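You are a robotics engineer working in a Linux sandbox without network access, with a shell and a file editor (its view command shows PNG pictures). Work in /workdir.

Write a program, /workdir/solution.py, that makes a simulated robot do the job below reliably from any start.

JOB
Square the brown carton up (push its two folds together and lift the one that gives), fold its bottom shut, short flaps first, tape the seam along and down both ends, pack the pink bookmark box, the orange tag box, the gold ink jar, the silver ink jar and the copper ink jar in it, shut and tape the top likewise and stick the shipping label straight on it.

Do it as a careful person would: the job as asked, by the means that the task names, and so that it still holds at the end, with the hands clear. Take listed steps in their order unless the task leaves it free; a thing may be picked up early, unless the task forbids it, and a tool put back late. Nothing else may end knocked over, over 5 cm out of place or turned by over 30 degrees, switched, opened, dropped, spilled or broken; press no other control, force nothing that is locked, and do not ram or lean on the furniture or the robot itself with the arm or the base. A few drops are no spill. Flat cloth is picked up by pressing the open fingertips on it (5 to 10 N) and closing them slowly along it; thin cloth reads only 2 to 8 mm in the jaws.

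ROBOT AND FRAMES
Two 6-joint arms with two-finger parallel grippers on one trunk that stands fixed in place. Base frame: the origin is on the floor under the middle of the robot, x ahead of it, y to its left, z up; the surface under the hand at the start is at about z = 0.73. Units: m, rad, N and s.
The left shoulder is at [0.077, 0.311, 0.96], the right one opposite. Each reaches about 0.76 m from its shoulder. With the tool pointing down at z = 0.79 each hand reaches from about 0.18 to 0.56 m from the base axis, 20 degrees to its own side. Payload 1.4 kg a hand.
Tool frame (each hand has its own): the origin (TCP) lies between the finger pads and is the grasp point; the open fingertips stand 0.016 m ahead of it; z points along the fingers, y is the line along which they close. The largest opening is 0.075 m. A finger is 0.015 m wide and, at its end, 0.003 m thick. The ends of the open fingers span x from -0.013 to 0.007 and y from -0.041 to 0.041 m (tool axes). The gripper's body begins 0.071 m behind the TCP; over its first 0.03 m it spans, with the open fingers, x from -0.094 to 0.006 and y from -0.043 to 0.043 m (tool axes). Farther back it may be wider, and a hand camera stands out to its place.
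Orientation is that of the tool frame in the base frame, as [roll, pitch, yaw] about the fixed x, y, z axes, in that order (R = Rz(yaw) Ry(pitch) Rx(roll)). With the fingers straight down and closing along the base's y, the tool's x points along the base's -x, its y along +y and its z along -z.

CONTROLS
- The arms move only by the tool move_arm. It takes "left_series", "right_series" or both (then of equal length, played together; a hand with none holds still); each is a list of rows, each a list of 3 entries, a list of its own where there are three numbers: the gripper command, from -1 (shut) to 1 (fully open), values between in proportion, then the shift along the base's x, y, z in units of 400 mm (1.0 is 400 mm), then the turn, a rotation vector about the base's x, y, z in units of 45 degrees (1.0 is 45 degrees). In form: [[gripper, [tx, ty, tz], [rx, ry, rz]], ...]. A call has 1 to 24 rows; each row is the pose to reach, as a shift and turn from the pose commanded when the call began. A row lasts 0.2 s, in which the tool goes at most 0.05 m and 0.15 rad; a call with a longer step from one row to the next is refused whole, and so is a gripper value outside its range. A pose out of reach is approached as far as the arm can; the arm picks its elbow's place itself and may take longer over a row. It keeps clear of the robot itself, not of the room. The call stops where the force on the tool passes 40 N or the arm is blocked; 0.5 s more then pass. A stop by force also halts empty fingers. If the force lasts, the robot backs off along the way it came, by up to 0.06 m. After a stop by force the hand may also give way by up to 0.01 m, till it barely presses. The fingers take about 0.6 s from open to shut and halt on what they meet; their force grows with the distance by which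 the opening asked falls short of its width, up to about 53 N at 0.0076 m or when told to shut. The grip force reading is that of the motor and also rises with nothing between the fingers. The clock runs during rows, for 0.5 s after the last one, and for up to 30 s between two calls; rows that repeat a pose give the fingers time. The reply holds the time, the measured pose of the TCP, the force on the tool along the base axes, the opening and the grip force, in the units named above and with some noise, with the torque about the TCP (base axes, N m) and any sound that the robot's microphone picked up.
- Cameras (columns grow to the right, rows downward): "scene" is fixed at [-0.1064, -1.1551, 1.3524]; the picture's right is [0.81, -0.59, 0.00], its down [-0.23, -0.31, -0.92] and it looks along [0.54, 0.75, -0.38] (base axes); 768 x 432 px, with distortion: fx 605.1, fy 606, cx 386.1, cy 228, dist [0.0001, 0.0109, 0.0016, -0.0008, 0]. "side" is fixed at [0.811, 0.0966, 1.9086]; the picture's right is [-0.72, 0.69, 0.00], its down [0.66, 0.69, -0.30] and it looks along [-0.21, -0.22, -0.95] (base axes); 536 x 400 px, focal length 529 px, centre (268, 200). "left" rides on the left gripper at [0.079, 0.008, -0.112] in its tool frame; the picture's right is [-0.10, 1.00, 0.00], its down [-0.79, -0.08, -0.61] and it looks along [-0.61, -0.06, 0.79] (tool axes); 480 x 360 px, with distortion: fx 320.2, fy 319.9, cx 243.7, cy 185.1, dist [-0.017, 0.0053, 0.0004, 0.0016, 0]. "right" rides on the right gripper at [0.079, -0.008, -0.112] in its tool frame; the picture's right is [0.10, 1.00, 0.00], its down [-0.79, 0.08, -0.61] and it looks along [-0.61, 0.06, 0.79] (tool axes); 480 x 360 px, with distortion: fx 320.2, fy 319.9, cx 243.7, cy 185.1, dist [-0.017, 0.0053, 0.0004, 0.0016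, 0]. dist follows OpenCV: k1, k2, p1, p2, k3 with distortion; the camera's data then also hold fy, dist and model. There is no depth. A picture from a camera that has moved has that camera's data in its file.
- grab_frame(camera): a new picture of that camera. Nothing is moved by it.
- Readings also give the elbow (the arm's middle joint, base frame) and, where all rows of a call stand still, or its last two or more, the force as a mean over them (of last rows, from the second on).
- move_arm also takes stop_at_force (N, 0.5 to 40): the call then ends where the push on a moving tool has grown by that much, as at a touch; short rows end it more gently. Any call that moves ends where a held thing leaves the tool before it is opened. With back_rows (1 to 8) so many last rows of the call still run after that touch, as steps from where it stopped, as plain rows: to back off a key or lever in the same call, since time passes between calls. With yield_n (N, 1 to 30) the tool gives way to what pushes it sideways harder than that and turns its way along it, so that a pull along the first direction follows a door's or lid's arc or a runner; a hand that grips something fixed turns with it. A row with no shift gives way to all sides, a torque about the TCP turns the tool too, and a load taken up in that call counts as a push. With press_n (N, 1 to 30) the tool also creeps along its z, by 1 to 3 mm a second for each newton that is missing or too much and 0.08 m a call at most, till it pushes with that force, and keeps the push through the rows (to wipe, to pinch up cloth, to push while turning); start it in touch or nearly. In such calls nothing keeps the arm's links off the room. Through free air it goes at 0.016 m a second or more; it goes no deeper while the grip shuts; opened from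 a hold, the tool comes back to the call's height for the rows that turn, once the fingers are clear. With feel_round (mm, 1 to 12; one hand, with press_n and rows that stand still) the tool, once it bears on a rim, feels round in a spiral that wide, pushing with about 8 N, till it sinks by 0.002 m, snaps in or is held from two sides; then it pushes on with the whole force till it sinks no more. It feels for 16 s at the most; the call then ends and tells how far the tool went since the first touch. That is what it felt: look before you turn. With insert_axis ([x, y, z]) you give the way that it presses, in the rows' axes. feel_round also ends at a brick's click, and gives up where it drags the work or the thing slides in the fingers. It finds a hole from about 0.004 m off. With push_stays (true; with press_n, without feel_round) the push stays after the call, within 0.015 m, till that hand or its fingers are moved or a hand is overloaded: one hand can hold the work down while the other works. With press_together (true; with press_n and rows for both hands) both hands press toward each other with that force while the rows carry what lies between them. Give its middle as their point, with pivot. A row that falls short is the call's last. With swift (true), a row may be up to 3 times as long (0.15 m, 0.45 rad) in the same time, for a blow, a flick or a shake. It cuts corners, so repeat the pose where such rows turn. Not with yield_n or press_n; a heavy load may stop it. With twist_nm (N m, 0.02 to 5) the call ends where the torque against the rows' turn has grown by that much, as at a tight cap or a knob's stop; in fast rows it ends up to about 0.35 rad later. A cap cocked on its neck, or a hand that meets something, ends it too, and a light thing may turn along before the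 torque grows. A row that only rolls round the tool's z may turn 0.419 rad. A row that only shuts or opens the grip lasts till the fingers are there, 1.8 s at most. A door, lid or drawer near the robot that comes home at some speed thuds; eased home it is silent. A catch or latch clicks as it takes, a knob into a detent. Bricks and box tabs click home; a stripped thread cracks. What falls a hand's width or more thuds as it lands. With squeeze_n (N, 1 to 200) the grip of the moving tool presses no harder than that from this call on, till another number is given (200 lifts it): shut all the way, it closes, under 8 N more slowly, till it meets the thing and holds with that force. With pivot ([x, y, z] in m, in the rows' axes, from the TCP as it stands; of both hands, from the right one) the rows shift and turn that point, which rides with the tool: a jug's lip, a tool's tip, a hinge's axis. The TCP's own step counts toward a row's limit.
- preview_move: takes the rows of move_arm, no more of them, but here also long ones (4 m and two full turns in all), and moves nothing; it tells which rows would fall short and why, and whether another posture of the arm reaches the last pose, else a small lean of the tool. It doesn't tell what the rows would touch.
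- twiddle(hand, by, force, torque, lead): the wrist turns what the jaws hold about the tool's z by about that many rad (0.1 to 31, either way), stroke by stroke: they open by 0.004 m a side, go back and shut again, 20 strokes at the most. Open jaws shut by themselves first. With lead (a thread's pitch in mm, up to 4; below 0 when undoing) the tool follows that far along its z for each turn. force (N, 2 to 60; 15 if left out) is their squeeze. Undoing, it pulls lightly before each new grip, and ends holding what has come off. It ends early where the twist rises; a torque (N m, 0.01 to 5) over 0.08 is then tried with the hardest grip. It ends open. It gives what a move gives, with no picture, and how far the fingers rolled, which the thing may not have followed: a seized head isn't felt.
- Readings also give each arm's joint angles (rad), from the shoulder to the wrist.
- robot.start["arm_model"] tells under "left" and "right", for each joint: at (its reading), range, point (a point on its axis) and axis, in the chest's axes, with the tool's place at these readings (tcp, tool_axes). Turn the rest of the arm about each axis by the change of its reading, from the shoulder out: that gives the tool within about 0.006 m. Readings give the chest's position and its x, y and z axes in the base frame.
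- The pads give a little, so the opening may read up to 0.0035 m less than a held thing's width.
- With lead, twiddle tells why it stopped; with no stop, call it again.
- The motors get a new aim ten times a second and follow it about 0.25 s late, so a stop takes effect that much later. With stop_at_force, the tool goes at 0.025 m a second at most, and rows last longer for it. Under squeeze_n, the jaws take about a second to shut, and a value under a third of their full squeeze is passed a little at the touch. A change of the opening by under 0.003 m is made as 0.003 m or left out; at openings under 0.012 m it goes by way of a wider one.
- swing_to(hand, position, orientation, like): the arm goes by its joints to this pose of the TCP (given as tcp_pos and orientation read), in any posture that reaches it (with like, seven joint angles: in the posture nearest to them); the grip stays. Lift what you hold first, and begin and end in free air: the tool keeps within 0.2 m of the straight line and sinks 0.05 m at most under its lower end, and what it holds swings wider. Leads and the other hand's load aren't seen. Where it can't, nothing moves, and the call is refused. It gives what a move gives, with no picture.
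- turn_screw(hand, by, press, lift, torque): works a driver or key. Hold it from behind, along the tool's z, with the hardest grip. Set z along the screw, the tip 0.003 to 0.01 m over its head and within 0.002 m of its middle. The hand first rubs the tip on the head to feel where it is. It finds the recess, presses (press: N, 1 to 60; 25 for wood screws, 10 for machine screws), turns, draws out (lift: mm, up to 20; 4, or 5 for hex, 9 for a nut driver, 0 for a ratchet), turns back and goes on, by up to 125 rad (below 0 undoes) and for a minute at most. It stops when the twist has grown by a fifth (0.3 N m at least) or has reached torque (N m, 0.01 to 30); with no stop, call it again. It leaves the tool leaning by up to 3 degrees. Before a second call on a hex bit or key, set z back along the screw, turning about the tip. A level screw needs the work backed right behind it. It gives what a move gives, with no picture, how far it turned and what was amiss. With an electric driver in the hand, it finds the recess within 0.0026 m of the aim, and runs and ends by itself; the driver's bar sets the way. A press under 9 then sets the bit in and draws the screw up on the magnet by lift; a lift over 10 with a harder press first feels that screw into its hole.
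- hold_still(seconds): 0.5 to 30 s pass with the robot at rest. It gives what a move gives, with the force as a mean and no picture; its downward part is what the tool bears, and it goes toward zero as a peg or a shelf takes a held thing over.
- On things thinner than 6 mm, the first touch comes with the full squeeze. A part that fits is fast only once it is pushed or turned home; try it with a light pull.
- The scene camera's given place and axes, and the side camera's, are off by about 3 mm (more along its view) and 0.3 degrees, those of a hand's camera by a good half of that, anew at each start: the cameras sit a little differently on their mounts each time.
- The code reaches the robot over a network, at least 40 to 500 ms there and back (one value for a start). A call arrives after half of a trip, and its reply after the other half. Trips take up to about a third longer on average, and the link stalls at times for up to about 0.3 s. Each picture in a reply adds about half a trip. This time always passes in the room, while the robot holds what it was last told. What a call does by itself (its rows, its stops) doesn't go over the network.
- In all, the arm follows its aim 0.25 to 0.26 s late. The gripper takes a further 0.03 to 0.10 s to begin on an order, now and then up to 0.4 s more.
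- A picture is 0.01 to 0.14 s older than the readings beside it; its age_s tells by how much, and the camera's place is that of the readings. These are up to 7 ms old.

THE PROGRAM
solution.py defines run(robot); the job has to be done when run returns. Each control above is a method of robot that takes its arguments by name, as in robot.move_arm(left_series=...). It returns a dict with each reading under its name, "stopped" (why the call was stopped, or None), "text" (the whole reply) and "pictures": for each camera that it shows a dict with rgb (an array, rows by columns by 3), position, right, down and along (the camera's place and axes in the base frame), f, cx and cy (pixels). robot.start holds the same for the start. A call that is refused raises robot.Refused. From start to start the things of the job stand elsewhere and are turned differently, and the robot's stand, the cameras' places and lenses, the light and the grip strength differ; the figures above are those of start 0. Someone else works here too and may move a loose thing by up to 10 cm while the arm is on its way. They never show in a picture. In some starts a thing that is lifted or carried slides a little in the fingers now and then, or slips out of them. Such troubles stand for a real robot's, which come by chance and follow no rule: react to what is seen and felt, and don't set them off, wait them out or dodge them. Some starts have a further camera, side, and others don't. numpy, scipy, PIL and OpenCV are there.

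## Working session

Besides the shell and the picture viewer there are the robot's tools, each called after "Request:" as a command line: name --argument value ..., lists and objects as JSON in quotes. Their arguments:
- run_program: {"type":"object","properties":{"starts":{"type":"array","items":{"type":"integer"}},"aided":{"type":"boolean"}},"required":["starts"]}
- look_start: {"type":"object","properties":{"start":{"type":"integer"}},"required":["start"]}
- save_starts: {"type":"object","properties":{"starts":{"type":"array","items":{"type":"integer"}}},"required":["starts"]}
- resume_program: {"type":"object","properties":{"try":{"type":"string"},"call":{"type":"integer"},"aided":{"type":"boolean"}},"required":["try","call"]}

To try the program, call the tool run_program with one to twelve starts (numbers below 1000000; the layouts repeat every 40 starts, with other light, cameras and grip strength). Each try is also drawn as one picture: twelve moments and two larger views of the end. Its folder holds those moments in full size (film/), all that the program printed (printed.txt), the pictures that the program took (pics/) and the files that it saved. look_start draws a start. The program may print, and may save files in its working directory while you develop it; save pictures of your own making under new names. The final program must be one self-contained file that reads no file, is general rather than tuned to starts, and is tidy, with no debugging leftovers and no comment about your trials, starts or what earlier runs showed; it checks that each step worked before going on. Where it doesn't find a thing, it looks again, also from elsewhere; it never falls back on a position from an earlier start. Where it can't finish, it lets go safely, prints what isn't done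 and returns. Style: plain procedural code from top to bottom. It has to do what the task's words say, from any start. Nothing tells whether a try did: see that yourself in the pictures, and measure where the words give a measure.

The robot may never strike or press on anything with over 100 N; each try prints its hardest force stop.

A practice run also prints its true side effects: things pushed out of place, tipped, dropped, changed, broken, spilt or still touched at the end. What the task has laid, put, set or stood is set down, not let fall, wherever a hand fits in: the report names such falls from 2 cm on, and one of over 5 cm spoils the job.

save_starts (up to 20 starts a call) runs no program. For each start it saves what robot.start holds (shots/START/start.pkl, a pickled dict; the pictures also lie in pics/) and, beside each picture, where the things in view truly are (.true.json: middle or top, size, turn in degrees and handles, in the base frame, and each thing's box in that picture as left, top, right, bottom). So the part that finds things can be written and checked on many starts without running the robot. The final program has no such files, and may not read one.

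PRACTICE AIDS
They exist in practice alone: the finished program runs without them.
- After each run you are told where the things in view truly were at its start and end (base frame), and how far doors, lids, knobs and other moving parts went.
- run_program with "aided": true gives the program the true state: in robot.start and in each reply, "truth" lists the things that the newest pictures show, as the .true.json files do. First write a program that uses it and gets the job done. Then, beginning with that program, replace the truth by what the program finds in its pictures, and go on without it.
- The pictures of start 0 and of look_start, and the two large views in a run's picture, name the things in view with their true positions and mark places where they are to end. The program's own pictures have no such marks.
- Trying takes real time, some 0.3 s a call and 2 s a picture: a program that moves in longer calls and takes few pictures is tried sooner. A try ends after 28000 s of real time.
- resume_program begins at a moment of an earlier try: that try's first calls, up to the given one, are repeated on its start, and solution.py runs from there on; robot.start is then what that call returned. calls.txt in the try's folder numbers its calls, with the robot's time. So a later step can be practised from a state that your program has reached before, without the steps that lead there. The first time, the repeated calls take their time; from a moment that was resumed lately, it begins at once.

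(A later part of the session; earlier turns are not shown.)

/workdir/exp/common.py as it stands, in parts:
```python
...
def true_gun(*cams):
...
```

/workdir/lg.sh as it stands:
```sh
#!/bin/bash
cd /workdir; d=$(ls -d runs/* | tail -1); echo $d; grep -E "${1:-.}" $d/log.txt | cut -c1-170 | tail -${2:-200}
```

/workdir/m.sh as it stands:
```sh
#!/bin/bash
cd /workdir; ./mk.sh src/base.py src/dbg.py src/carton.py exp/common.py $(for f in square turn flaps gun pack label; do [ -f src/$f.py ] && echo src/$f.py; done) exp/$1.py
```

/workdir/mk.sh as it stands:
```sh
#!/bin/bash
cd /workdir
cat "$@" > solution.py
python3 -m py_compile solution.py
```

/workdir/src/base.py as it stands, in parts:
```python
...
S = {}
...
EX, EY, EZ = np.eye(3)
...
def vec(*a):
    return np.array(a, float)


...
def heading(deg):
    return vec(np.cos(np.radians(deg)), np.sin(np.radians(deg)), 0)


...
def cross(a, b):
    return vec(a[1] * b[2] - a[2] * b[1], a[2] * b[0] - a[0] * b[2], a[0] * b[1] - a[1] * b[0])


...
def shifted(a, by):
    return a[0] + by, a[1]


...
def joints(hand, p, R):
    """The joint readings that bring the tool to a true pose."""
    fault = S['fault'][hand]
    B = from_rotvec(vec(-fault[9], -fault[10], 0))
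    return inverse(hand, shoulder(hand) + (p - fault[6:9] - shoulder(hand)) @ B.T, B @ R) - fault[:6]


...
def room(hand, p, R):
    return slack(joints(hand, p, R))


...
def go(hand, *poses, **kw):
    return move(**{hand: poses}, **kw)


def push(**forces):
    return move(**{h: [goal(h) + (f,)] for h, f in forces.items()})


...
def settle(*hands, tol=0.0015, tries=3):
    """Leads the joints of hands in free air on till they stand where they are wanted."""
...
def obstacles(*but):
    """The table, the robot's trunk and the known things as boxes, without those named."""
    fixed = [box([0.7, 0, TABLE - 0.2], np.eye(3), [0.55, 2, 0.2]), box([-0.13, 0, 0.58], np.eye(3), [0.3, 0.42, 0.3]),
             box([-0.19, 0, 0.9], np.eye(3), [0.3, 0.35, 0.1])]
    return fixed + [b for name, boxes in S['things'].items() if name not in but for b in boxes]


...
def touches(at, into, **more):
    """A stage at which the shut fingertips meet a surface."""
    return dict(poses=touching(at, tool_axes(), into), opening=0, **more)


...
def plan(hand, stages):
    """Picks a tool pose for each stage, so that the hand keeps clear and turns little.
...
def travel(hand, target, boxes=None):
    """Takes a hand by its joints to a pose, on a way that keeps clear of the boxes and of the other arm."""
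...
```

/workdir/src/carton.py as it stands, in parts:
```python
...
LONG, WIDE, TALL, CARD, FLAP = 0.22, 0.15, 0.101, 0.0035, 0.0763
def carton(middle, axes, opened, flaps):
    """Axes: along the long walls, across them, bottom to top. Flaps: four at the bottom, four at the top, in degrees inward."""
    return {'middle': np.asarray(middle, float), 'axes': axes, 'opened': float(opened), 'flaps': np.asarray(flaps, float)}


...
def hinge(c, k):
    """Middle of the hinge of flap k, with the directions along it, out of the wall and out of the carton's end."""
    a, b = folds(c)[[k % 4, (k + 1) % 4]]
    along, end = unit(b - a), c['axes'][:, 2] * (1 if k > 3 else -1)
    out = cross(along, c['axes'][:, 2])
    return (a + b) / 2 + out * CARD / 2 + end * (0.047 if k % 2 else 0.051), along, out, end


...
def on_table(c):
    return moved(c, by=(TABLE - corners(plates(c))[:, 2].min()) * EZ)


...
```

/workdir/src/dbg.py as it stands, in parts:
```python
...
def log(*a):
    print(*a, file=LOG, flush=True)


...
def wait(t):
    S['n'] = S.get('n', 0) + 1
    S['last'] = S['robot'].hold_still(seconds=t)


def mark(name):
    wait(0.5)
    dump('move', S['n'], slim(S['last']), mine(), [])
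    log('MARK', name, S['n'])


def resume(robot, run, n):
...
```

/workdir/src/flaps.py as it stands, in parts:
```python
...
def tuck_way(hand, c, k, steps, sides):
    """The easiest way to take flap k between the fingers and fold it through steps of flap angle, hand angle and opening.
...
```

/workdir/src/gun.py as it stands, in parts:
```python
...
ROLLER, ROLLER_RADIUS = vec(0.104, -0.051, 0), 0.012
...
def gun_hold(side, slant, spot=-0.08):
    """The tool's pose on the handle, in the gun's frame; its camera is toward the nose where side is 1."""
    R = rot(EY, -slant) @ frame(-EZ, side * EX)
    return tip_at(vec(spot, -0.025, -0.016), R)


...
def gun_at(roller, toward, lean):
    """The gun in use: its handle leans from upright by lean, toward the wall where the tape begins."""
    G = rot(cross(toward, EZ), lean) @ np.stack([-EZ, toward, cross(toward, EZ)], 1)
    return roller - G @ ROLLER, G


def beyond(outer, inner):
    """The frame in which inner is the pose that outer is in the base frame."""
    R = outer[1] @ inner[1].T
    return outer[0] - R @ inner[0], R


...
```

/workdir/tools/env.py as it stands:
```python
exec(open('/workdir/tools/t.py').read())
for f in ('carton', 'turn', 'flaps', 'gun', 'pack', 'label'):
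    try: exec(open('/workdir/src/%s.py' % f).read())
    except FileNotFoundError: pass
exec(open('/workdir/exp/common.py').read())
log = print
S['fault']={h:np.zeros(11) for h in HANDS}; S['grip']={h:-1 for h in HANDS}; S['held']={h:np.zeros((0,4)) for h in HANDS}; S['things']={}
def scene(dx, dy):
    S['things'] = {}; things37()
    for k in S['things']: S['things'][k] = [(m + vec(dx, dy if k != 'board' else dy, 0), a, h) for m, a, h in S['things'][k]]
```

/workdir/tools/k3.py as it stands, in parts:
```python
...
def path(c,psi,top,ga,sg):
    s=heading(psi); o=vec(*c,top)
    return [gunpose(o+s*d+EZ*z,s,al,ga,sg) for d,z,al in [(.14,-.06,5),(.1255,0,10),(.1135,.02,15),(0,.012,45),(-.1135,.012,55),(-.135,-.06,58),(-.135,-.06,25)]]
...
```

View /workdir/v/a.png

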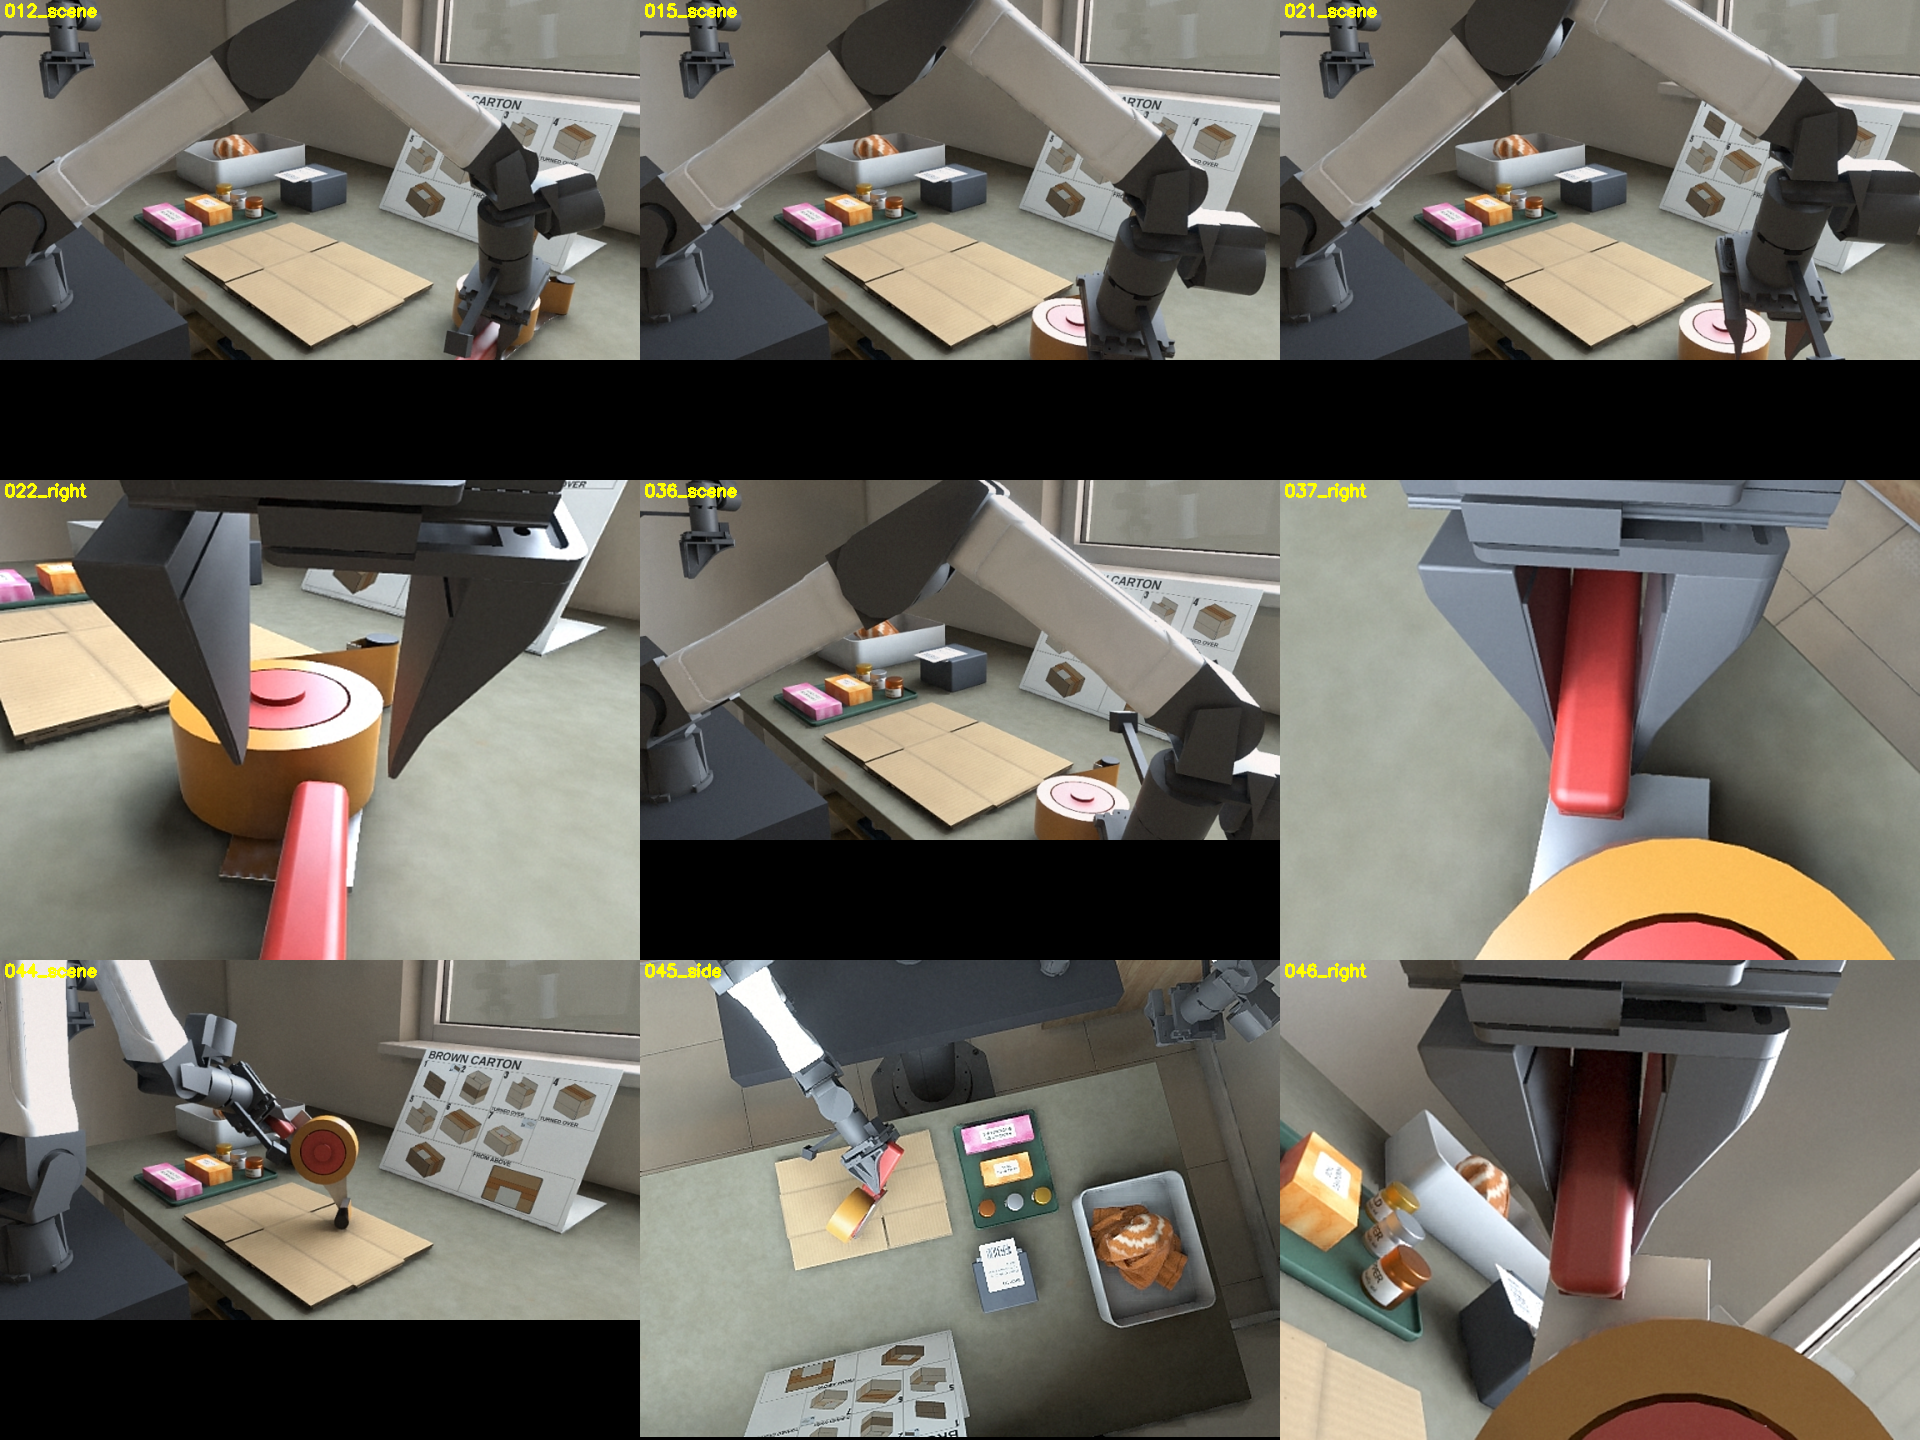

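```bash
cd /workdir; cat > tools/crop.py <<'EOF'
"""crop.py out scale file:x0,y0,x1,y1 ..."""
import sys, cv2, numpy as np
ims=[]
for a in sys.argv[3:]:
    f,b=a.split(':'); x0,y0,x1,y1=map(int,b.split(','))
    ims.append(cv2.resize(cv2.imread(f)[y0:y1,x0:x1],None,fx=float(sys.argv[2]),fy=float(sys.argv[2]),interpolation=cv2.INTER_CUBIC))
h=max(i.shape[0] for i in ims)
cv2.imwrite(sys.argv[1],np.hstack([np.pad(i,((0,h-i.shape[0]),(0,4),(0,0))) for i in ims]))
EOF
python3 tools/crop.py v/a.png 4 runs/048_start37/pics/044_scene.png:330,170,460,340 runs/048_start37/pics/012_scene.png:620,300,720,420
```

```text
(no output)
```

View /workdir/v/a.png

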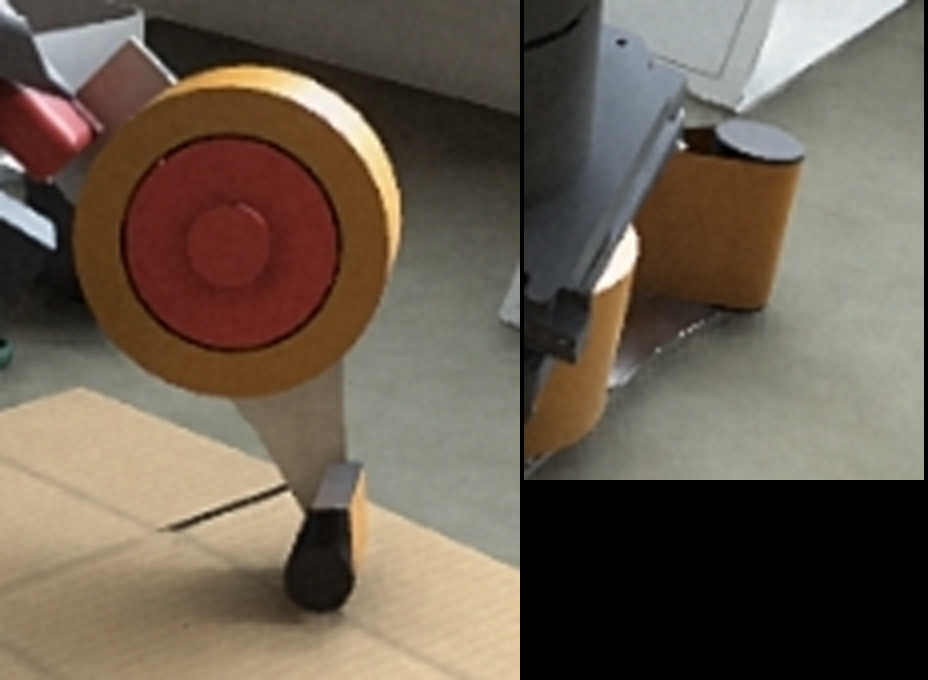

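```bash
cd /workdir; cat > exp/g3.py <<'EOF'

def run(robot):
    resume(robot, '048_start37', 39)
    S['load']['right'] = np.r_[S['hold'][0] + S['hold'][1] @ vec(-0.01, -0.015, 0), 4.5]
    S['point']['right'] = S['hold'][0] + S['hold'][1] @ ROLLER
    s = heading(-50)
    def at(d, z, lean):
        return beyond(gun_at(vec(.55, -.32, .7425 + ROLLER_RADIUS + z) - d * s, s, lean), S['hold'])
    go('right', at(0, .03, 50))
    settle('right')
    S['grip']['left'] = -1
    (p,), cost = plan('left', [touches(vec(.56, -.08, .7395), -EZ, boxes=obstacles('carton'), other=joints('right', *at(.12, 0, 50)), back=.03)])
    log('left', cost, p[1][:, 2])
    travel('left', shifted(p, .03 * EZ))
    go('left', p, step=.005)
    push(left=-15 * EZ)
    true_gun('scene')
    go('right', at(0, 0, 50), step=.005)
    push(right=-5 * EZ)
    true_gun('scene')
    mark('down')
    for d in (.02, .04, .08, .12):
        go('right', at(d, 0, 50), step=.008)
        true_gun('scene')
    mark('drawn')
    for lean in (30, 10, -10, -25, -40):
        go('right', at(.12, 0, lean), turn=.08)
        true_gun('scene')
    go('right', at(.12, .05, -40) + (0 * EZ,), step=.008)
    true_gun('scene', 'side')
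EOF
./m.sh g3; python3 tools/dry.py 048_start37 39; grep -v "^  #" /tmp/dry/log.txt | cut -c1-150 | grep -v tape
```

```text
dry ok 35 calls 90 s
resumed 048_start37 39 56.0
left 0.0 [ 0.4545 -0.4545 -0.766 ]
travel left 0.003 [0.132 0.026]
MARK down 52
MARK drawn 61
```

Request:
resume_program --try "048_start37" --call 39 --aided true

```text
start 37: the program ran to its end; ended at 95 s after 35 calls; force stops 0; side effects: carton left top is still touched; tape gun is still touched; picture: runs/049_start37/film.png
truly, at the start (base frame, m): brown carton middle [0.46, -0.155, 0.732], turned -90.0 degrees; pink bookmark box middle [0.385, 0.105, 0.746], turned -90.0 degrees; brown carton inside top [0.415, -0.155, 0.808], turned -90.0 degrees; orange tag box middle [0.47, 0.105, 0.75], turned -90.0 degrees; gold ink jar middle [0.548, 0.169, 0.754], turned -90.0 degrees; silver ink jar middle [0.548, 0.105, 0.754], turned -90.0 degrees; copper ink jar middle [0.548, 0.041, 0.754], turned -90.0 degrees; shipping label middle [0.677, 0.04, 0.805], turned -90.0 degrees; brown carton left bottom flap middle [0.375, -0.12, 0.738], turned to 0.0 degrees (shut 90.0, open 0.0); brown carton front bottom flap middle [0.371, -0.155, 0.732], turned to 0.0 degrees (shut 90.0, open 0.0); brown carton left wall middle [0.46, -0.12, 0.738], turned to 2.0 degrees (shut 90.0, open 0.0); brown carton back bottom flap middle [0.371, -0.305, 0.741], turned to 0.0 degrees (shut 90.0, open 0.0); brown carton right bottom flap middle [0.375, -0.34, 0.734], turned to -0.0 degrees (shut 90.0, open 0.0); brown carton back wall middle [0.46, -0.305, 0.741], turned to 178.0 degrees (shut 90.0, open 0.0); brown carton left top flap middle [0.545, -0.12, 0.738], turned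 to 0.0 degrees (shut 90.0, open 0.0); brown carton right wall middle [0.46, -0.34, 0.734], turned to 2.0 degrees (shut 90.0, open 0.0)
truly, at the end (base frame, m): brown carton middle [0.46, -0.155, 0.732], turned -90.0 degrees; pink bookmark box middle [0.385, 0.105, 0.746], turned -90.0 degrees; brown carton inside top [0.416, -0.155, 0.808], turned -90.0 degrees; orange tag box middle [0.47, 0.105, 0.75], turned -90.0 degrees; gold ink jar middle [0.548, 0.169, 0.754], turned -90.0 degrees; silver ink jar middle [0.548, 0.105, 0.754], turned -90.0 degrees; copper ink jar middle [0.548, 0.041, 0.754], turned -90.0 degrees; shipping label middle [0.677, 0.04, 0.805], turned -90.0 degrees; brown carton left top flap middle [0.545, -0.12, 0.738], turned to 0.3 degrees (shut 90.0, open 0.0); red tape gun middle [0.524, -0.321, 0.842], turned 137.0 degrees; brown carton front top flap middle [0.549, -0.155, 0.732], turned to 0.1 degrees (shut 90.0, open 0.0); brown carton left wall middle [0.461, -0.12, 0.738], turned to 2.0 degrees (shut 90.0, open 0.0); brown carton back top flap middle [0.549, -0.305, 0.741], turned to 0.4 degrees (shut 90.0, open 0.0); brown carton right top flap middle [0.545, -0.34, 0.734], turned to 0.0 degrees (shut 90.0, open 0.0); brown carton back wall middle [0.46, -0.305, 0.741], turned to 178.0 degrees (shut 90.0, open 0.0); brown carton right wall middle [0.46, -0.34, 0.734], turned to 2.0 degrees (shut 90.0, open 0.0)
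truly, parts that move: brown carton left bottom flap turns from 90 (shut) to 0 (open) degrees: 0 at the start, 0 to 0 on the way, 0 at the end; brown carton front bottom flap turns from 90 (shut) to 0 (open) degrees: 0 at the start, 0 to 0 on the way, 0 at the end; brown carton left wall turns from 90 (shut) to 0 (open) degrees: 2 at the start, 2 to 2 on the way, 2 at the end; brown carton back bottom flap turns from 90 (shut) to 0 (open) degrees: 0 at the start, 0 to 0 on the way, 0 at the end; brown carton right bottom flap turns from 90 (shut) to 0 (open) degrees: -0 at the start, -0 to -0 on the way, -0 at the end; brown carton back wall turns from 90 (shut) to 0 (open) degrees: 178 at the start, 178 to 178 on the way, 178 at the end; brown carton left top flap turns from 90 (shut) to 0 (open) degrees: 0 at the start, 0 to 0.4 on the way, 0.3 at the end; brown carton right wall turns from 90 (shut) to 0 (open) degrees: 2 at the start, 2 to 2 on the way, 2 at the end
```

```bash
cd /workdir; ./lg.sh . 70 | cut -c1-140; python3 - <<'EOF'
import glob,cv2,numpy as np
fs=[f for f in sorted(glob.glob('runs/049_start37/pics/*scene.png')) if '/000_' not in f]
ims=[cv2.resize(cv2.imread(f)[150:420,250:610],None,fx=1.3,fy=1.3) for f in fs][-12:]
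while len(ims)%4: ims.append(ims[0]*0)
cv2.imwrite('v/a.png',np.vstack([np.hstack(ims[i:i+4]) for i in range(0,len(ims),4)]))
EOF
```

```text
runs/049_start37
resumed 048_start37 39 56.0
  #40 r [ 553. -323.  788.] e [ 3. -3.  4.] F [ 4.  0. -5.] w21.8/59 
  #41 r [ 551. -319.  787.] e [1. 1. 3.] F [ 0. -1. -2.] w21.8/59 
  #42 r [ 551. -321.  786.] e [ 1. -1.  2.] F [-2. -0. -3.] w21.8/59 
  #43 r [ 550. -321.  786.] e [-0. -1.  1.] F [-3. -1. -4.] w21.8/59 
left 0.0 [ 0.4545 -0.4545 -0.766 ]
travel left 0.003 [0.132 0.026]
  #44 l [555. -77. 767.] e [-5.  3. -6.] F [-5.  3.  0.] w0.0/45 
  #45 l [559. -82. 771.] e [-1. -2. -1.] F [-4.  2.  1.] w0.0/46 
  #46 l [560. -84. 748.] e [ 0. -4.  6.] F [-1.  1.  2.] w0.0/46 
  #47 l [558. -81. 741.] e [-2. -1. -2.] F [-2.  1.  5.] w0.0/45 stopped in row 9 (left hand): the arm was blocked (hand on something o
   > #48 {'name': 'red tape gun', 'centre': [0.487, -0.259, 0.89], 'size': [0.307, 0.125, 0.058], 'yaw': -53.0, 'tilt': 87, 'foot_top_z': [0
  #49 r [ 552. -324.  760.] e [ 2. -4.  6.] F [0. 0. 4.] w21.8/58 
  #50 r [ 555. -324.  756.] e [ 5. -4.  2.] F [-2.  1.  7.] w21.8/59 
   > #51 {'name': 'red tape gun', 'centre': [0.497, -0.26, 0.881], 'size': [0.307, 0.125, 0.058], 'yaw': -49.0, 'tilt': 91, 'foot_top_z': [0
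MARK down 52
  #53 r [ 545. -304.  757.] e [7. 1. 2.] F [ 3. -1.  3.] w21.8/59 
   > #54 {'name': 'red tape gun', 'centre': [0.488, -0.245, 0.882], 'size': [0.307, 0.125, 0.058], 'yaw': -48.0, 'tilt': 91, 'foot_top_z': [
  #55 r [ 532. -288.  757.] e [8. 1. 2.] F [4. 0. 3.] w21.8/59 
   > #56 {'name': 'red tape gun', 'centre': [0.476, -0.229, 0.883], 'size': [0.307, 0.125, 0.058], 'yaw': -48.0, 'tilt': 91, 'foot_top_z': [
  #57 r [ 505. -252.  756.] e [7. 7. 2.] F [ 2. -1.  4.] w21.8/59 
   > #58 {'name': 'red tape gun', 'centre': [0.449, -0.196, 0.884], 'size': [0.307, 0.125, 0.058], 'yaw': -48.0, 'tilt': 92, 'foot_top_z': [
  #59 r [ 480. -219.  755.] e [7. 9. 1.] F [ 3. -1.  7.] w21.8/59 
   > #60 {'name': 'red tape gun', 'centre': [0.424, -0.163, 0.884], 'size': [0.307, 0.125, 0.058], 'yaw': -47.0, 'tilt': 92, 'foot_top_z': [
MARK drawn 61
  #62 r [ 486. -222.  754.] e [13.  6. -0.] F [-0.  0.  3.] w21.8/59 
   > #63 {'name': 'red tape gun', 'centre': [0.458, -0.202, 0.903], 'size': [0.307, 0.125, 0.058], 'yaw': -44.0, 'tilt': 92, 'foot_top_z': [
  #64 r [ 492. -223.  752.] e [19.  5. -2.] F [-1.  1.  5.] w21.8/59 
   > #65 {'name': 'red tape gun', 'centre': [0.497, -0.24, 0.903], 'size': [0.307, 0.125, 0.058], 'yaw': -30.0, 'tilt': 93, 'foot_top_z': [0
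  #66 r [ 447. -210.  748.] e [-26.  18.  -7.] F [-1.  1.  8.] w21.8/59 
   > #67 {'name': 'red tape gun', 'centre': [0.5, -0.269, 0.873], 'size': [0.307, 0.125, 0.058], 'yaw': 131.0, 'tilt': 92, 'foot_top_z': [0.
  #68 r [ 422. -209.  746.] e [-51.  19.  -9.] F [-3.  4.  2.] w21.8/59 
   > #69 {'name': 'red tape gun', 'centre': [0.505, -0.291, 0.836], 'size': [0.307, 0.125, 0.058], 'yaw': 137.0, 'tilt': 90, 'foot_top_z': [
  #70 r [ 446. -224.  762.] e [-27.   4.   8.] F [-4.  3.  7.] w21.8/59 
   > #71 {'name': 'red tape gun', 'centre': [0.536, -0.319, 0.829], 'size': [0.307, 0.125, 0.058], 'yaw': 133.0, 'tilt': 94, 'foot_top_z': [
  #72 r [ 429. -228.  782.] e [-44.  -0. -23.] F [-0.  1. -6.] w21.8/59 
   > #74 {'name': 'red tape gun', 'centre': [0.524, -0.321, 0.842], 'size': [0.307, 0.125, 0.058], 'yaw': 137.0, 'tilt': 91, 'foot_top_z': [
```

View /workdir/v/a.png

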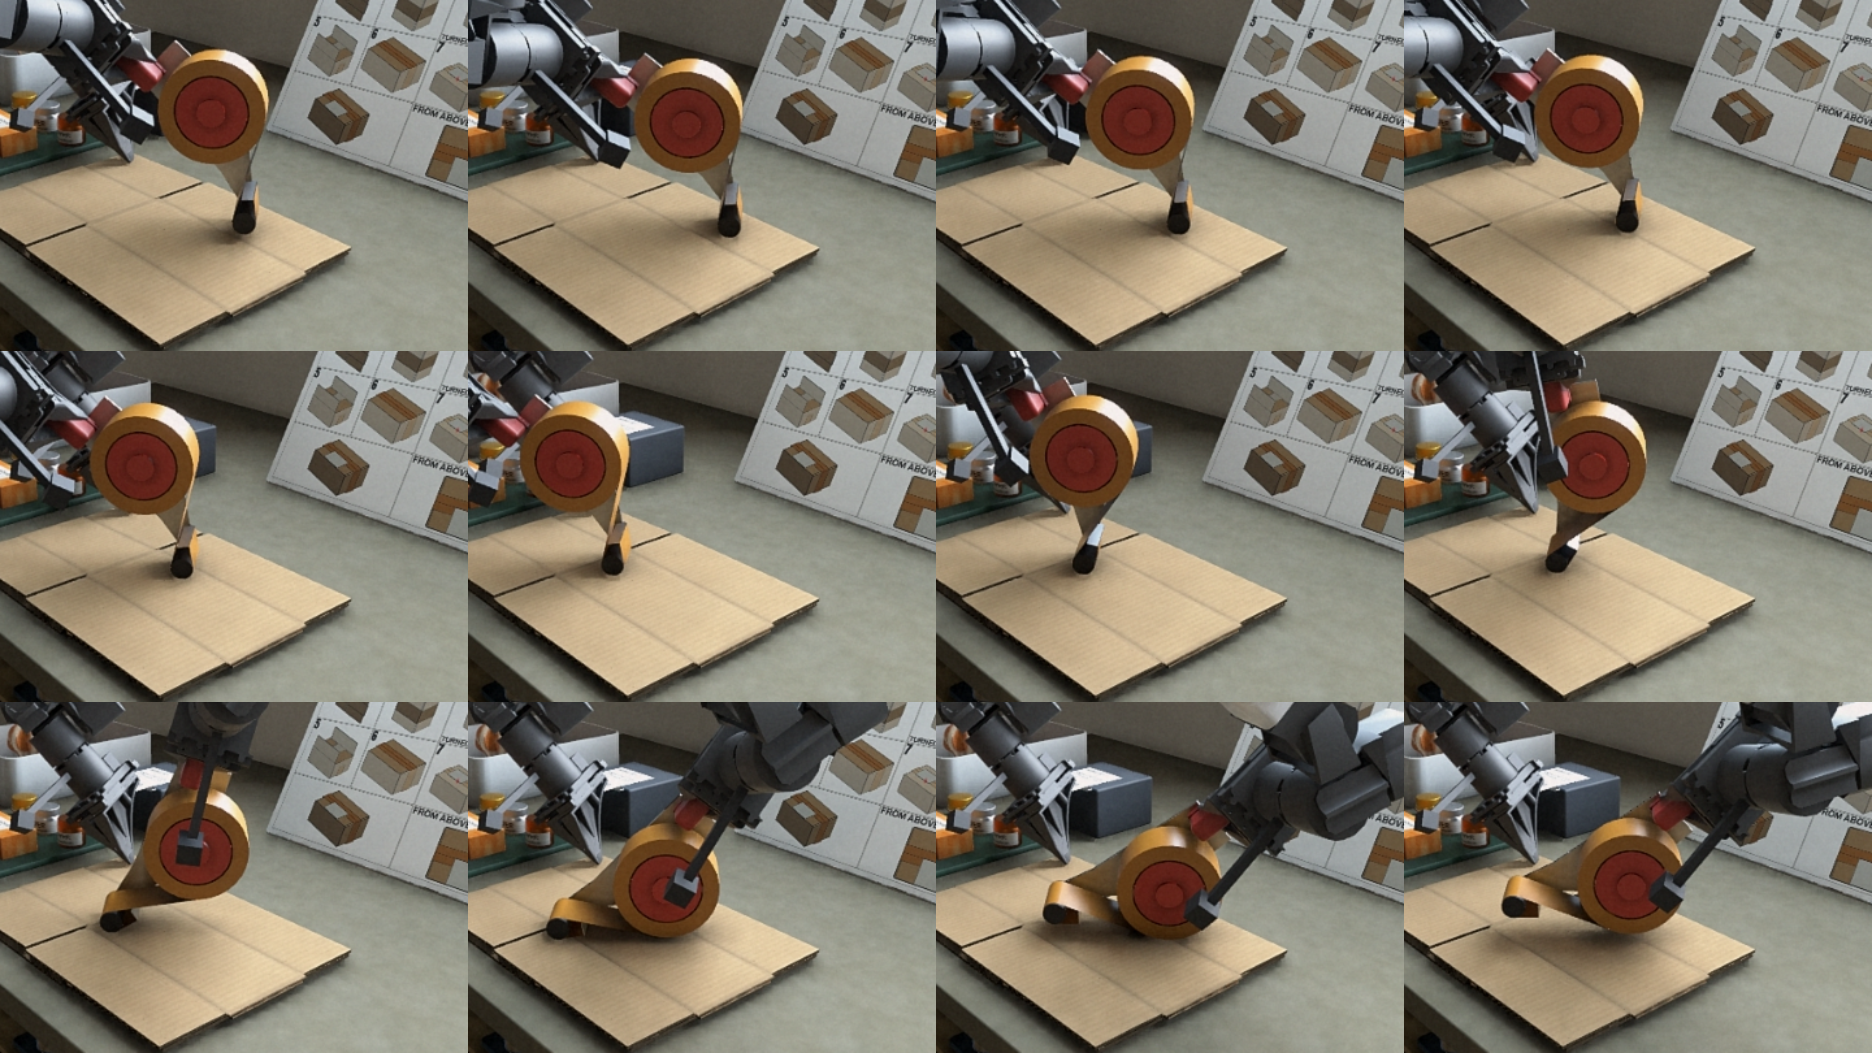

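```bash
cd /workdir; cat > exp/g3.py <<'EOF'

def run(robot):
    resume(robot, '048_start37', 39)
    S['load']['right'] = np.r_[S['hold'][0] + S['hold'][1] @ vec(-0.01, -0.015, 0), 4.5]
    S['point']['right'] = S['hold'][0] + S['hold'][1] @ ROLLER
    s = heading(-30)
    def at(d, z, lean):
        return beyond(gun_at(vec(.49, -.135, .7395 + ROLLER_RADIUS + z) - d * s, s, lean), S['hold'])
    for lean, force in ((45, 10), (20, 10), (0, 8), (-15, 8)):
        go('right', at(0, .03, lean))
        settle('right')
        go('right', at(0, 0, lean), step=.005)
        push(right=-force * EZ)
        wait(1)
        true_gun('scene')
        go('right', at(.05, 0, lean), step=.006)
        true_gun('scene')
        go('right', at(.05, .03, lean) + (0 * EZ,), step=.006)
        true_gun('scene')
    true_gun('side')
EOF
./m.sh g3; python3 tools/dry.py 048_start37 39; cat > tools/strip.py <<'EOF'
"""strip.py cam x0,y0,x1,y1 scale cols [last n]"""
import glob,cv2,sys,numpy as np
d=sorted(glob.glob('/workdir/runs/*'))[-1]
x0,y0,x1,y1=map(int,sys.argv[2].split(',')); k=float(sys.argv[3]); n=int(sys.argv[4])
fs=[f for f in sorted(glob.glob(d+'/pics/*%s.png'%sys.argv[1])) if '/000_' not in f]
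if len(sys.argv)>5: fs=eval('fs['+sys.argv[5]+']')
ims=[cv2.putText(cv2.resize(cv2.imread(f)[y0:y1,x0:x1],None,fx=k,fy=k,interpolation=cv2.INTER_CUBIC),f.split('/')[-1][:3],(3,14),0,.5,(0,255,255),1) for f in fs]
while len(ims)%n: ims.append(ims[0]*0)
cv2.imwrite('/workdir/v/a.png',np.vstack([np.hstack(ims[i:i+n]) for i in range(0,len(ims),n)]))
EOF
```

```text
dry ok 49 calls 105 s
```

Request:
resume_program --try "048_start37" --call 39 --aided true

```text
start 37: the program ran to its end; ended at 111 s after 46 calls; force stops 0; side effects: tape gun is still touched; picture: runs/050_start37/film.png
truly, at the start (base frame, m): brown carton middle [0.46, -0.155, 0.732], turned -90.0 degrees; pink bookmark box middle [0.385, 0.105, 0.746], turned -90.0 degrees; brown carton inside top [0.415, -0.155, 0.808], turned -90.0 degrees; orange tag box middle [0.47, 0.105, 0.75], turned -90.0 degrees; gold ink jar middle [0.548, 0.169, 0.754], turned -90.0 degrees; silver ink jar middle [0.548, 0.105, 0.754], turned -90.0 degrees; copper ink jar middle [0.548, 0.041, 0.754], turned -90.0 degrees; shipping label middle [0.677, 0.04, 0.805], turned -90.0 degrees; brown carton left bottom flap middle [0.375, -0.12, 0.738], turned to 0.0 degrees (shut 90.0, open 0.0); brown carton front bottom flap middle [0.371, -0.155, 0.732], turned to 0.0 degrees (shut 90.0, open 0.0); brown carton left wall middle [0.46, -0.12, 0.738], turned to 2.0 degrees (shut 90.0, open 0.0); brown carton back bottom flap middle [0.371, -0.305, 0.741], turned to 0.0 degrees (shut 90.0, open 0.0); brown carton right bottom flap middle [0.375, -0.34, 0.734], turned to -0.0 degrees (shut 90.0, open 0.0); brown carton back wall middle [0.46, -0.305, 0.741], turned to 178.0 degrees (shut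 90.0, open 0.0); brown carton left top flap middle [0.545, -0.12, 0.738], turned to 0.0 degrees (shut 90.0, open 0.0); brown carton right wall middle [0.46, -0.34, 0.734], turned to 2.0 degrees (shut 90.0, open 0.0)
truly, at the end (base frame, m): brown carton middle [0.46, -0.155, 0.732], turned -90.0 degrees; pink bookmark box middle [0.385, 0.105, 0.746], turned -90.0 degrees; brown carton inside top [0.415, -0.155, 0.808], turned -90.0 degrees; orange tag box middle [0.47, 0.105, 0.75], turned -90.0 degrees; gold ink jar middle [0.548, 0.169, 0.754], turned -90.0 degrees; silver ink jar middle [0.548, 0.105, 0.754], turned -90.0 degrees; copper ink jar middle [0.548, 0.041, 0.754], turned -90.0 degrees; shipping label middle [0.677, 0.04, 0.805], turned -90.0 degrees; red tape gun middle [0.514, -0.154, 0.899], turned 152.0 degrees; brown carton left top flap middle [0.545, -0.12, 0.738], turned to 0.0 degrees (shut 90.0, open 0.0); brown carton left wall middle [0.46, -0.12, 0.738], turned to 2.0 degrees (shut 90.0, open 0.0); brown carton front top flap middle [0.549, -0.155, 0.732], turned to 0.1 degrees (shut 90.0, open 0.0); brown carton left bottom flap middle [0.375, -0.12, 0.738], turned to 0.0 degrees (shut 90.0, open 0.0); brown carton front bottom flap middle [0.371, -0.155, 0.732], turned to 0.0 degrees (shut 90.0, open 0.0); brown carton back top flap middle [0.549, -0.305, 0.741], turned to 0.5 degrees (shut 90.0, open 0.0); brown carton back wall middle [0.46, -0.305, 0.741], turned to 178.0 degrees (shut 90.0, open 0.0)
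truly, parts that move: brown carton left bottom flap turns from 90 (shut) to 0 (open) degrees: 0 at the start, 0 to 0 on the way, 0 at the end; brown carton front bottom flap turns from 90 (shut) to 0 (open) degrees: 0 at the start, 0 to 0 on the way, 0 at the end; brown carton left wall turns from 90 (shut) to 0 (open) degrees: 2 at the start, 2 to 2 on the way, 2 at the end; brown carton back bottom flap turns from 90 (shut) to 0 (open) degrees: 0 at the start, 0 to 0 on the way, 0 at the end; brown carton right bottom flap turns from 90 (shut) to 0 (open) degrees: -0 at the start, -0 to -0 on the way, -0 at the end; brown carton back wall turns from 90 (shut) to 0 (open) degrees: 178 at the start, 178 to 178 on the way, 178 at the end; brown carton left top flap turns from 90 (shut) to 0 (open) degrees: 0 at the start, 0 to 0 on the way, 0 at the end; brown carton right wall turns from 90 (shut) to 0 (open) degrees: 2 at the start, 2 to 2 on the way, 2 at the end
```

```bash
cd /workdir; ./lg.sh "^  #|!" 70 | cut -c1-140; python3 tools/strip.py scene 190,110,470,370 1.3 3
```

```text
runs/050_start37
  #40 r [ 488. -134.  780.] e [-2.  1. -1.] F [ 3.  1. -6.] w21.8/59 
  #41 r [ 491. -135.  785.] e [1. 0. 3.] F [ 0. -1. -1.] w21.8/59 
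  #42 r [ 490. -134.  781.] e [ 0.  1. -0.] F [-2. -2. -3.] w21.8/59 
  #43 r [ 495. -130.  759.] e [5. 5. 8.] F [ 1.  0. -1.] w21.8/59 
  #44 r [ 489. -127.  752.] e [-1.  8.  0.] F [2. 1. 6.] w21.8/60 
  #47 r [ 445. -112.  752.] e [-2. -2.  0.] F [2. 1. 4.] w21.8/60 
  #49 r [ 449. -107.  789.] e [2. 3. 7.] F [ 0. -1. -7.] w21.8/59 
  #51 r [ 496. -137.  786.] e [ 6. -2.  5.] F [-2. -1. -6.] w21.8/59 
  #52 r [ 487. -134.  778.] e [-3.  1. -3.] F [-3. -1. -5.] w21.8/59 
  #53 r [ 490. -136.  782.] e [ 0. -1.  0.] F [-1. -1. -6.] w21.8/59 
  #54 r [ 493. -135.  755.] e [ 3. -0.  3.] F [ 1. -1. -2.] w21.8/59 
  #55 r [ 489. -135.  750.] e [-1. -0. -2.] F [ 0.  0. 11.] w21.8/59 
  #58 r [ 444. -112.  749.] e [-3. -2. -2.] F [4. 0. 5.] w21.8/60 
  #60 r [ 445. -109.  779.] e [-2.  1. -2.] F [ 0. -1. -6.] w21.8/59 
  #62 r [ 495. -138.  783.] e [ 5. -3.  2.] F [-3.  0. -5.] w21.8/59 
  #63 r [ 490. -134.  783.] e [0. 1. 2.] F [-3.  0. -4.] w21.8/59 
  #64 r [ 491. -134.  782.] e [1. 1. 1.] F [-1. -0. -3.] w21.8/59 
  #65 r [ 490. -135.  755.] e [ 0. -0.  4.] F [ 0. -0. -2.] w21.8/59 
  #66 r [ 484. -135.  749.] e [-6. -0. -3.] F [-0. -0.  6.] w21.8/59 
  #69 r [ 436. -109.  748.] e [-11.   1.  -4.] F [ 4. -0.  4.] w21.8/59 
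  #71 r [ 445. -110.  778.] e [-2. -0. -3.] F [-1.  0. -6.] w21.8/60 
  #73 r [ 493. -136.  781.] e [ 3. -1. -0.] F [-5.  1. -5.] w21.8/58 
  #74 r [ 491. -136.  783.] e [ 1. -1.  2.] F [-4.  2. -4.] w21.8/59 
  #75 r [ 492. -136.  782.] e [ 2. -1.  0.] F [ 2. -1. -2.] w21.8/59 
  #76 r [ 491. -135.  782.] e [ 1. -0.  0.] F [-0.  0. -3.] w21.8/59 
  #77 r [ 492. -134.  757.] e [2. 1. 5.] F [ 1.  0. -2.] w21.8/60 
  #78 r [ 482. -135.  747.] e [-8.  0. -5.] F [ 1. -0.  3.] w21.8/59 
  #81 r [ 430. -111.  745.] e [-17.  -1.  -6.] F [ 4. -2.  3.] w21.8/60 
  #83 r [ 448. -112.  774.] e [ 1. -2. -7.] F [ 0.  0. -6.] w21.8/59 
```

View /workdir/v/a.png

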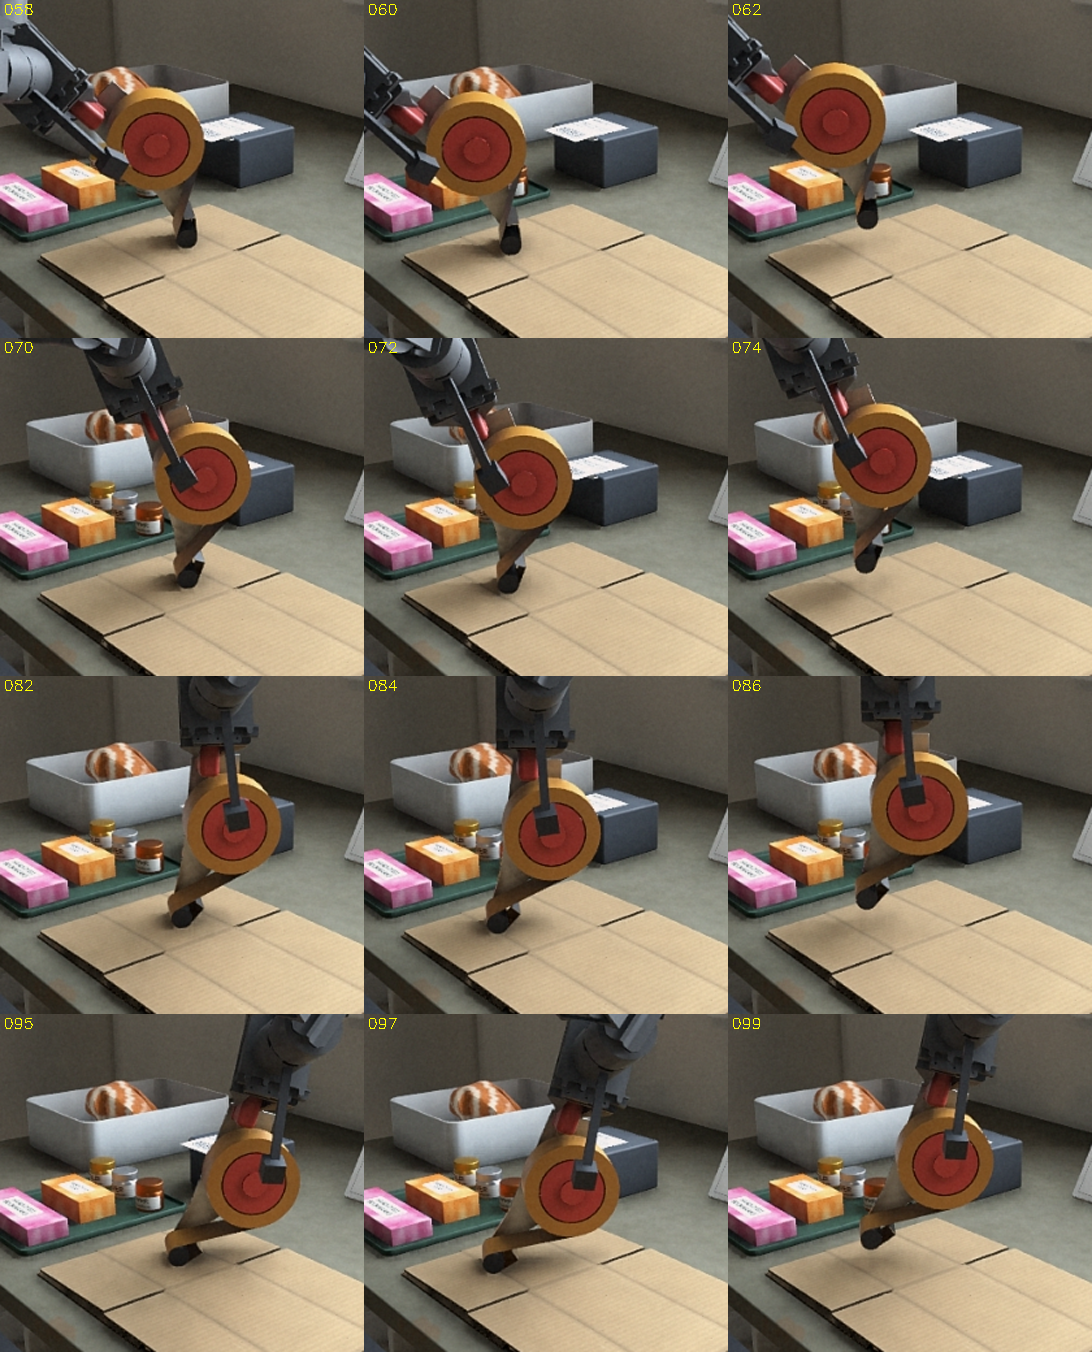

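```bash
cd /workdir; cat > tools/k8.py <<'EOF'
import sys; sys.path.insert(0,'tools')
from env import *
import env
out=[]
env.log=lambda *a: out.append(a)
scene(0,0); S['things']={k:v for k,v in S['things'].items() if k in ()}
def standing(x,y,yaw,end,flaps):
    w = EZ*(1 if end else -1); u=heading(yaw)
    f=np.zeros(8); f[:4]=90 if end else 0; f[4*end:4*end+4]=flaps
    return on_table(carton([x,y,1],np.stack([u,cross(w,u),w],1),90,f))
def tcost(hand,c,k):
    most,last=(55,120) if k%2 else (45,92)
    held=[(a,a,CARD) for a in np.linspace(0,most,3)]
    pushed=[(most+12,most-5,.02),(most+30,most-23,.035),(last,most-40,.035)]
    sides=np.arange(-.045,.046,.0225) if k%2 else np.arange(-.08,.081,.04)
    try: tuck_way(hand,c,k,held+pushed,sides)
    except Exception as e: return 99
    return min(99,out[-1][2].max())
def gcost(c,yaw,slant):
    top=max(hinge(c,k)[0][2] for k in range(8))+.003
    o=vec(*c['middle'][:2],top); s=heading(yaw)
    hold=beyond((np.zeros(3),np.eye(3)),gun_hold(1,slant))
    return min(room('right',*beyond(gun_at(o+s*d+z*EZ,s,al),hold)) for d,z,al in [(.14,-.055,30),(.1255,0,35),(.1135,.02,40),(0,.012,45),(-.1135,.012,50),(-.135,-.06,55),(-.135,-.06,25)])
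if __name__=='__main__':
  for end in (0,1):
    for x,y in ((.42,-.2),(.46,-.2),(.50,-.2),(.42,-.3),(.46,-.3),(.46,-.1)):
      line='%d %.2f %.2f '%(end,x,y)
      for yaw in (-50,-35,-20,-5):
        r=[tcost('right',standing(x,y,yaw,end,[0,0,0,0] if k%2 else [0,92,0,92]),4*end+k) for k in (1,3,0,2)]
        line+='|%d: %s g%.2f '%(yaw,' '.join('%2.0f'%v for v in r),gcost(standing(x,y,yaw,end,[90]*4),yaw,22))
      print(line,flush=True)
EOF
time python3 tools/k8.py
```

```text
0 0.42 -0.20 |-50:  1  1  2 99 g0.47 |-35:  1  3  0  0 g0.27 |-20:  4 98  0  0 g0.08 |-5: 99 99  0  0 g-0.65 
0 0.46 -0.20 |-50:  1  1  1 99 g0.59 |-35:  1  9  0  0 g0.25 |-20:  4 98  0  0 g0.05 |-5: 99 99  0  0 g-0.04 
0 0.50 -0.20 |-50:  1  1  1 99 g0.64 |-35:  9  9  0  0 g0.27 |-20:  4 99  0  0 g0.05 |-5: 99 99  0  0 g0.14 
0 0.42 -0.30 |-50:  1  8  0  0 g0.27 |-35:  2 67  0  0 g0.11 |-20: 99 99  0  0 g-0.89 |-5: 99 99  0  0 g-1.03 
0 0.46 -0.30 |-50:  1  8  0  0 g0.26 |-35:  7 67  0  0 g0.06 |-20: 99 99  0  0 g-0.20 |-5: 99 99  0  0 g-0.92 
0 0.46 -0.10 |-50:  1  1 99 99 g0.54 |-35:  1  1  1 99 g0.60 |-20: 41 41  0  0 g0.24 |-5: 20 99  0  0 g0.05 
1 0.42 -0.20 |-50:  0  1 99  0 g0.38 |-35:  0  1  0  0 g0.11 |-20:  1  4  0  0 g-0.21 |-5:  2 99  0  0 g-0.21 
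1 0.46 -0.20 |-50:  0  1 99  0 g0.44 |-35:  1  2  0  0 g0.10 |-20:  3  4  0  0 g-0.24 |-5: 77 99  0  0 g-0.45 
1 0.50 -0.20 |-50:  1  1 99  0 g0.52 |-35:  1  9  0  0 g0.13 |-20:  4  4  0  0 g-0.23 |-5: 99 99  0  0 g-0.15 
1 0.42 -0.30 |-50:  0  1  0  0 g0.09 |-35:  1  7  0  0 g-0.19 |-20:  2 99  0  0 g-0.72 |-5: 99 99  0  0 g-1.03 
1 0.46 -0.30 |-50:  1  1  0  0 g0.11 |-35:  1  7  0  0 g-0.23 |-20: 41 99  0  0 g-0.71 |-5: 99 99  0  0 g-0.92 
1 0.46 -0.10 |-50:  0  0 99 99 g0.54 |-35:  1  1  2  0 g0.49 |-20:  3  8  0  0 g0.09 |-5:  6 20  0  0 g-0.25 
real	0m12.433s
user	0m10.534s
sys	0m0.363s
```

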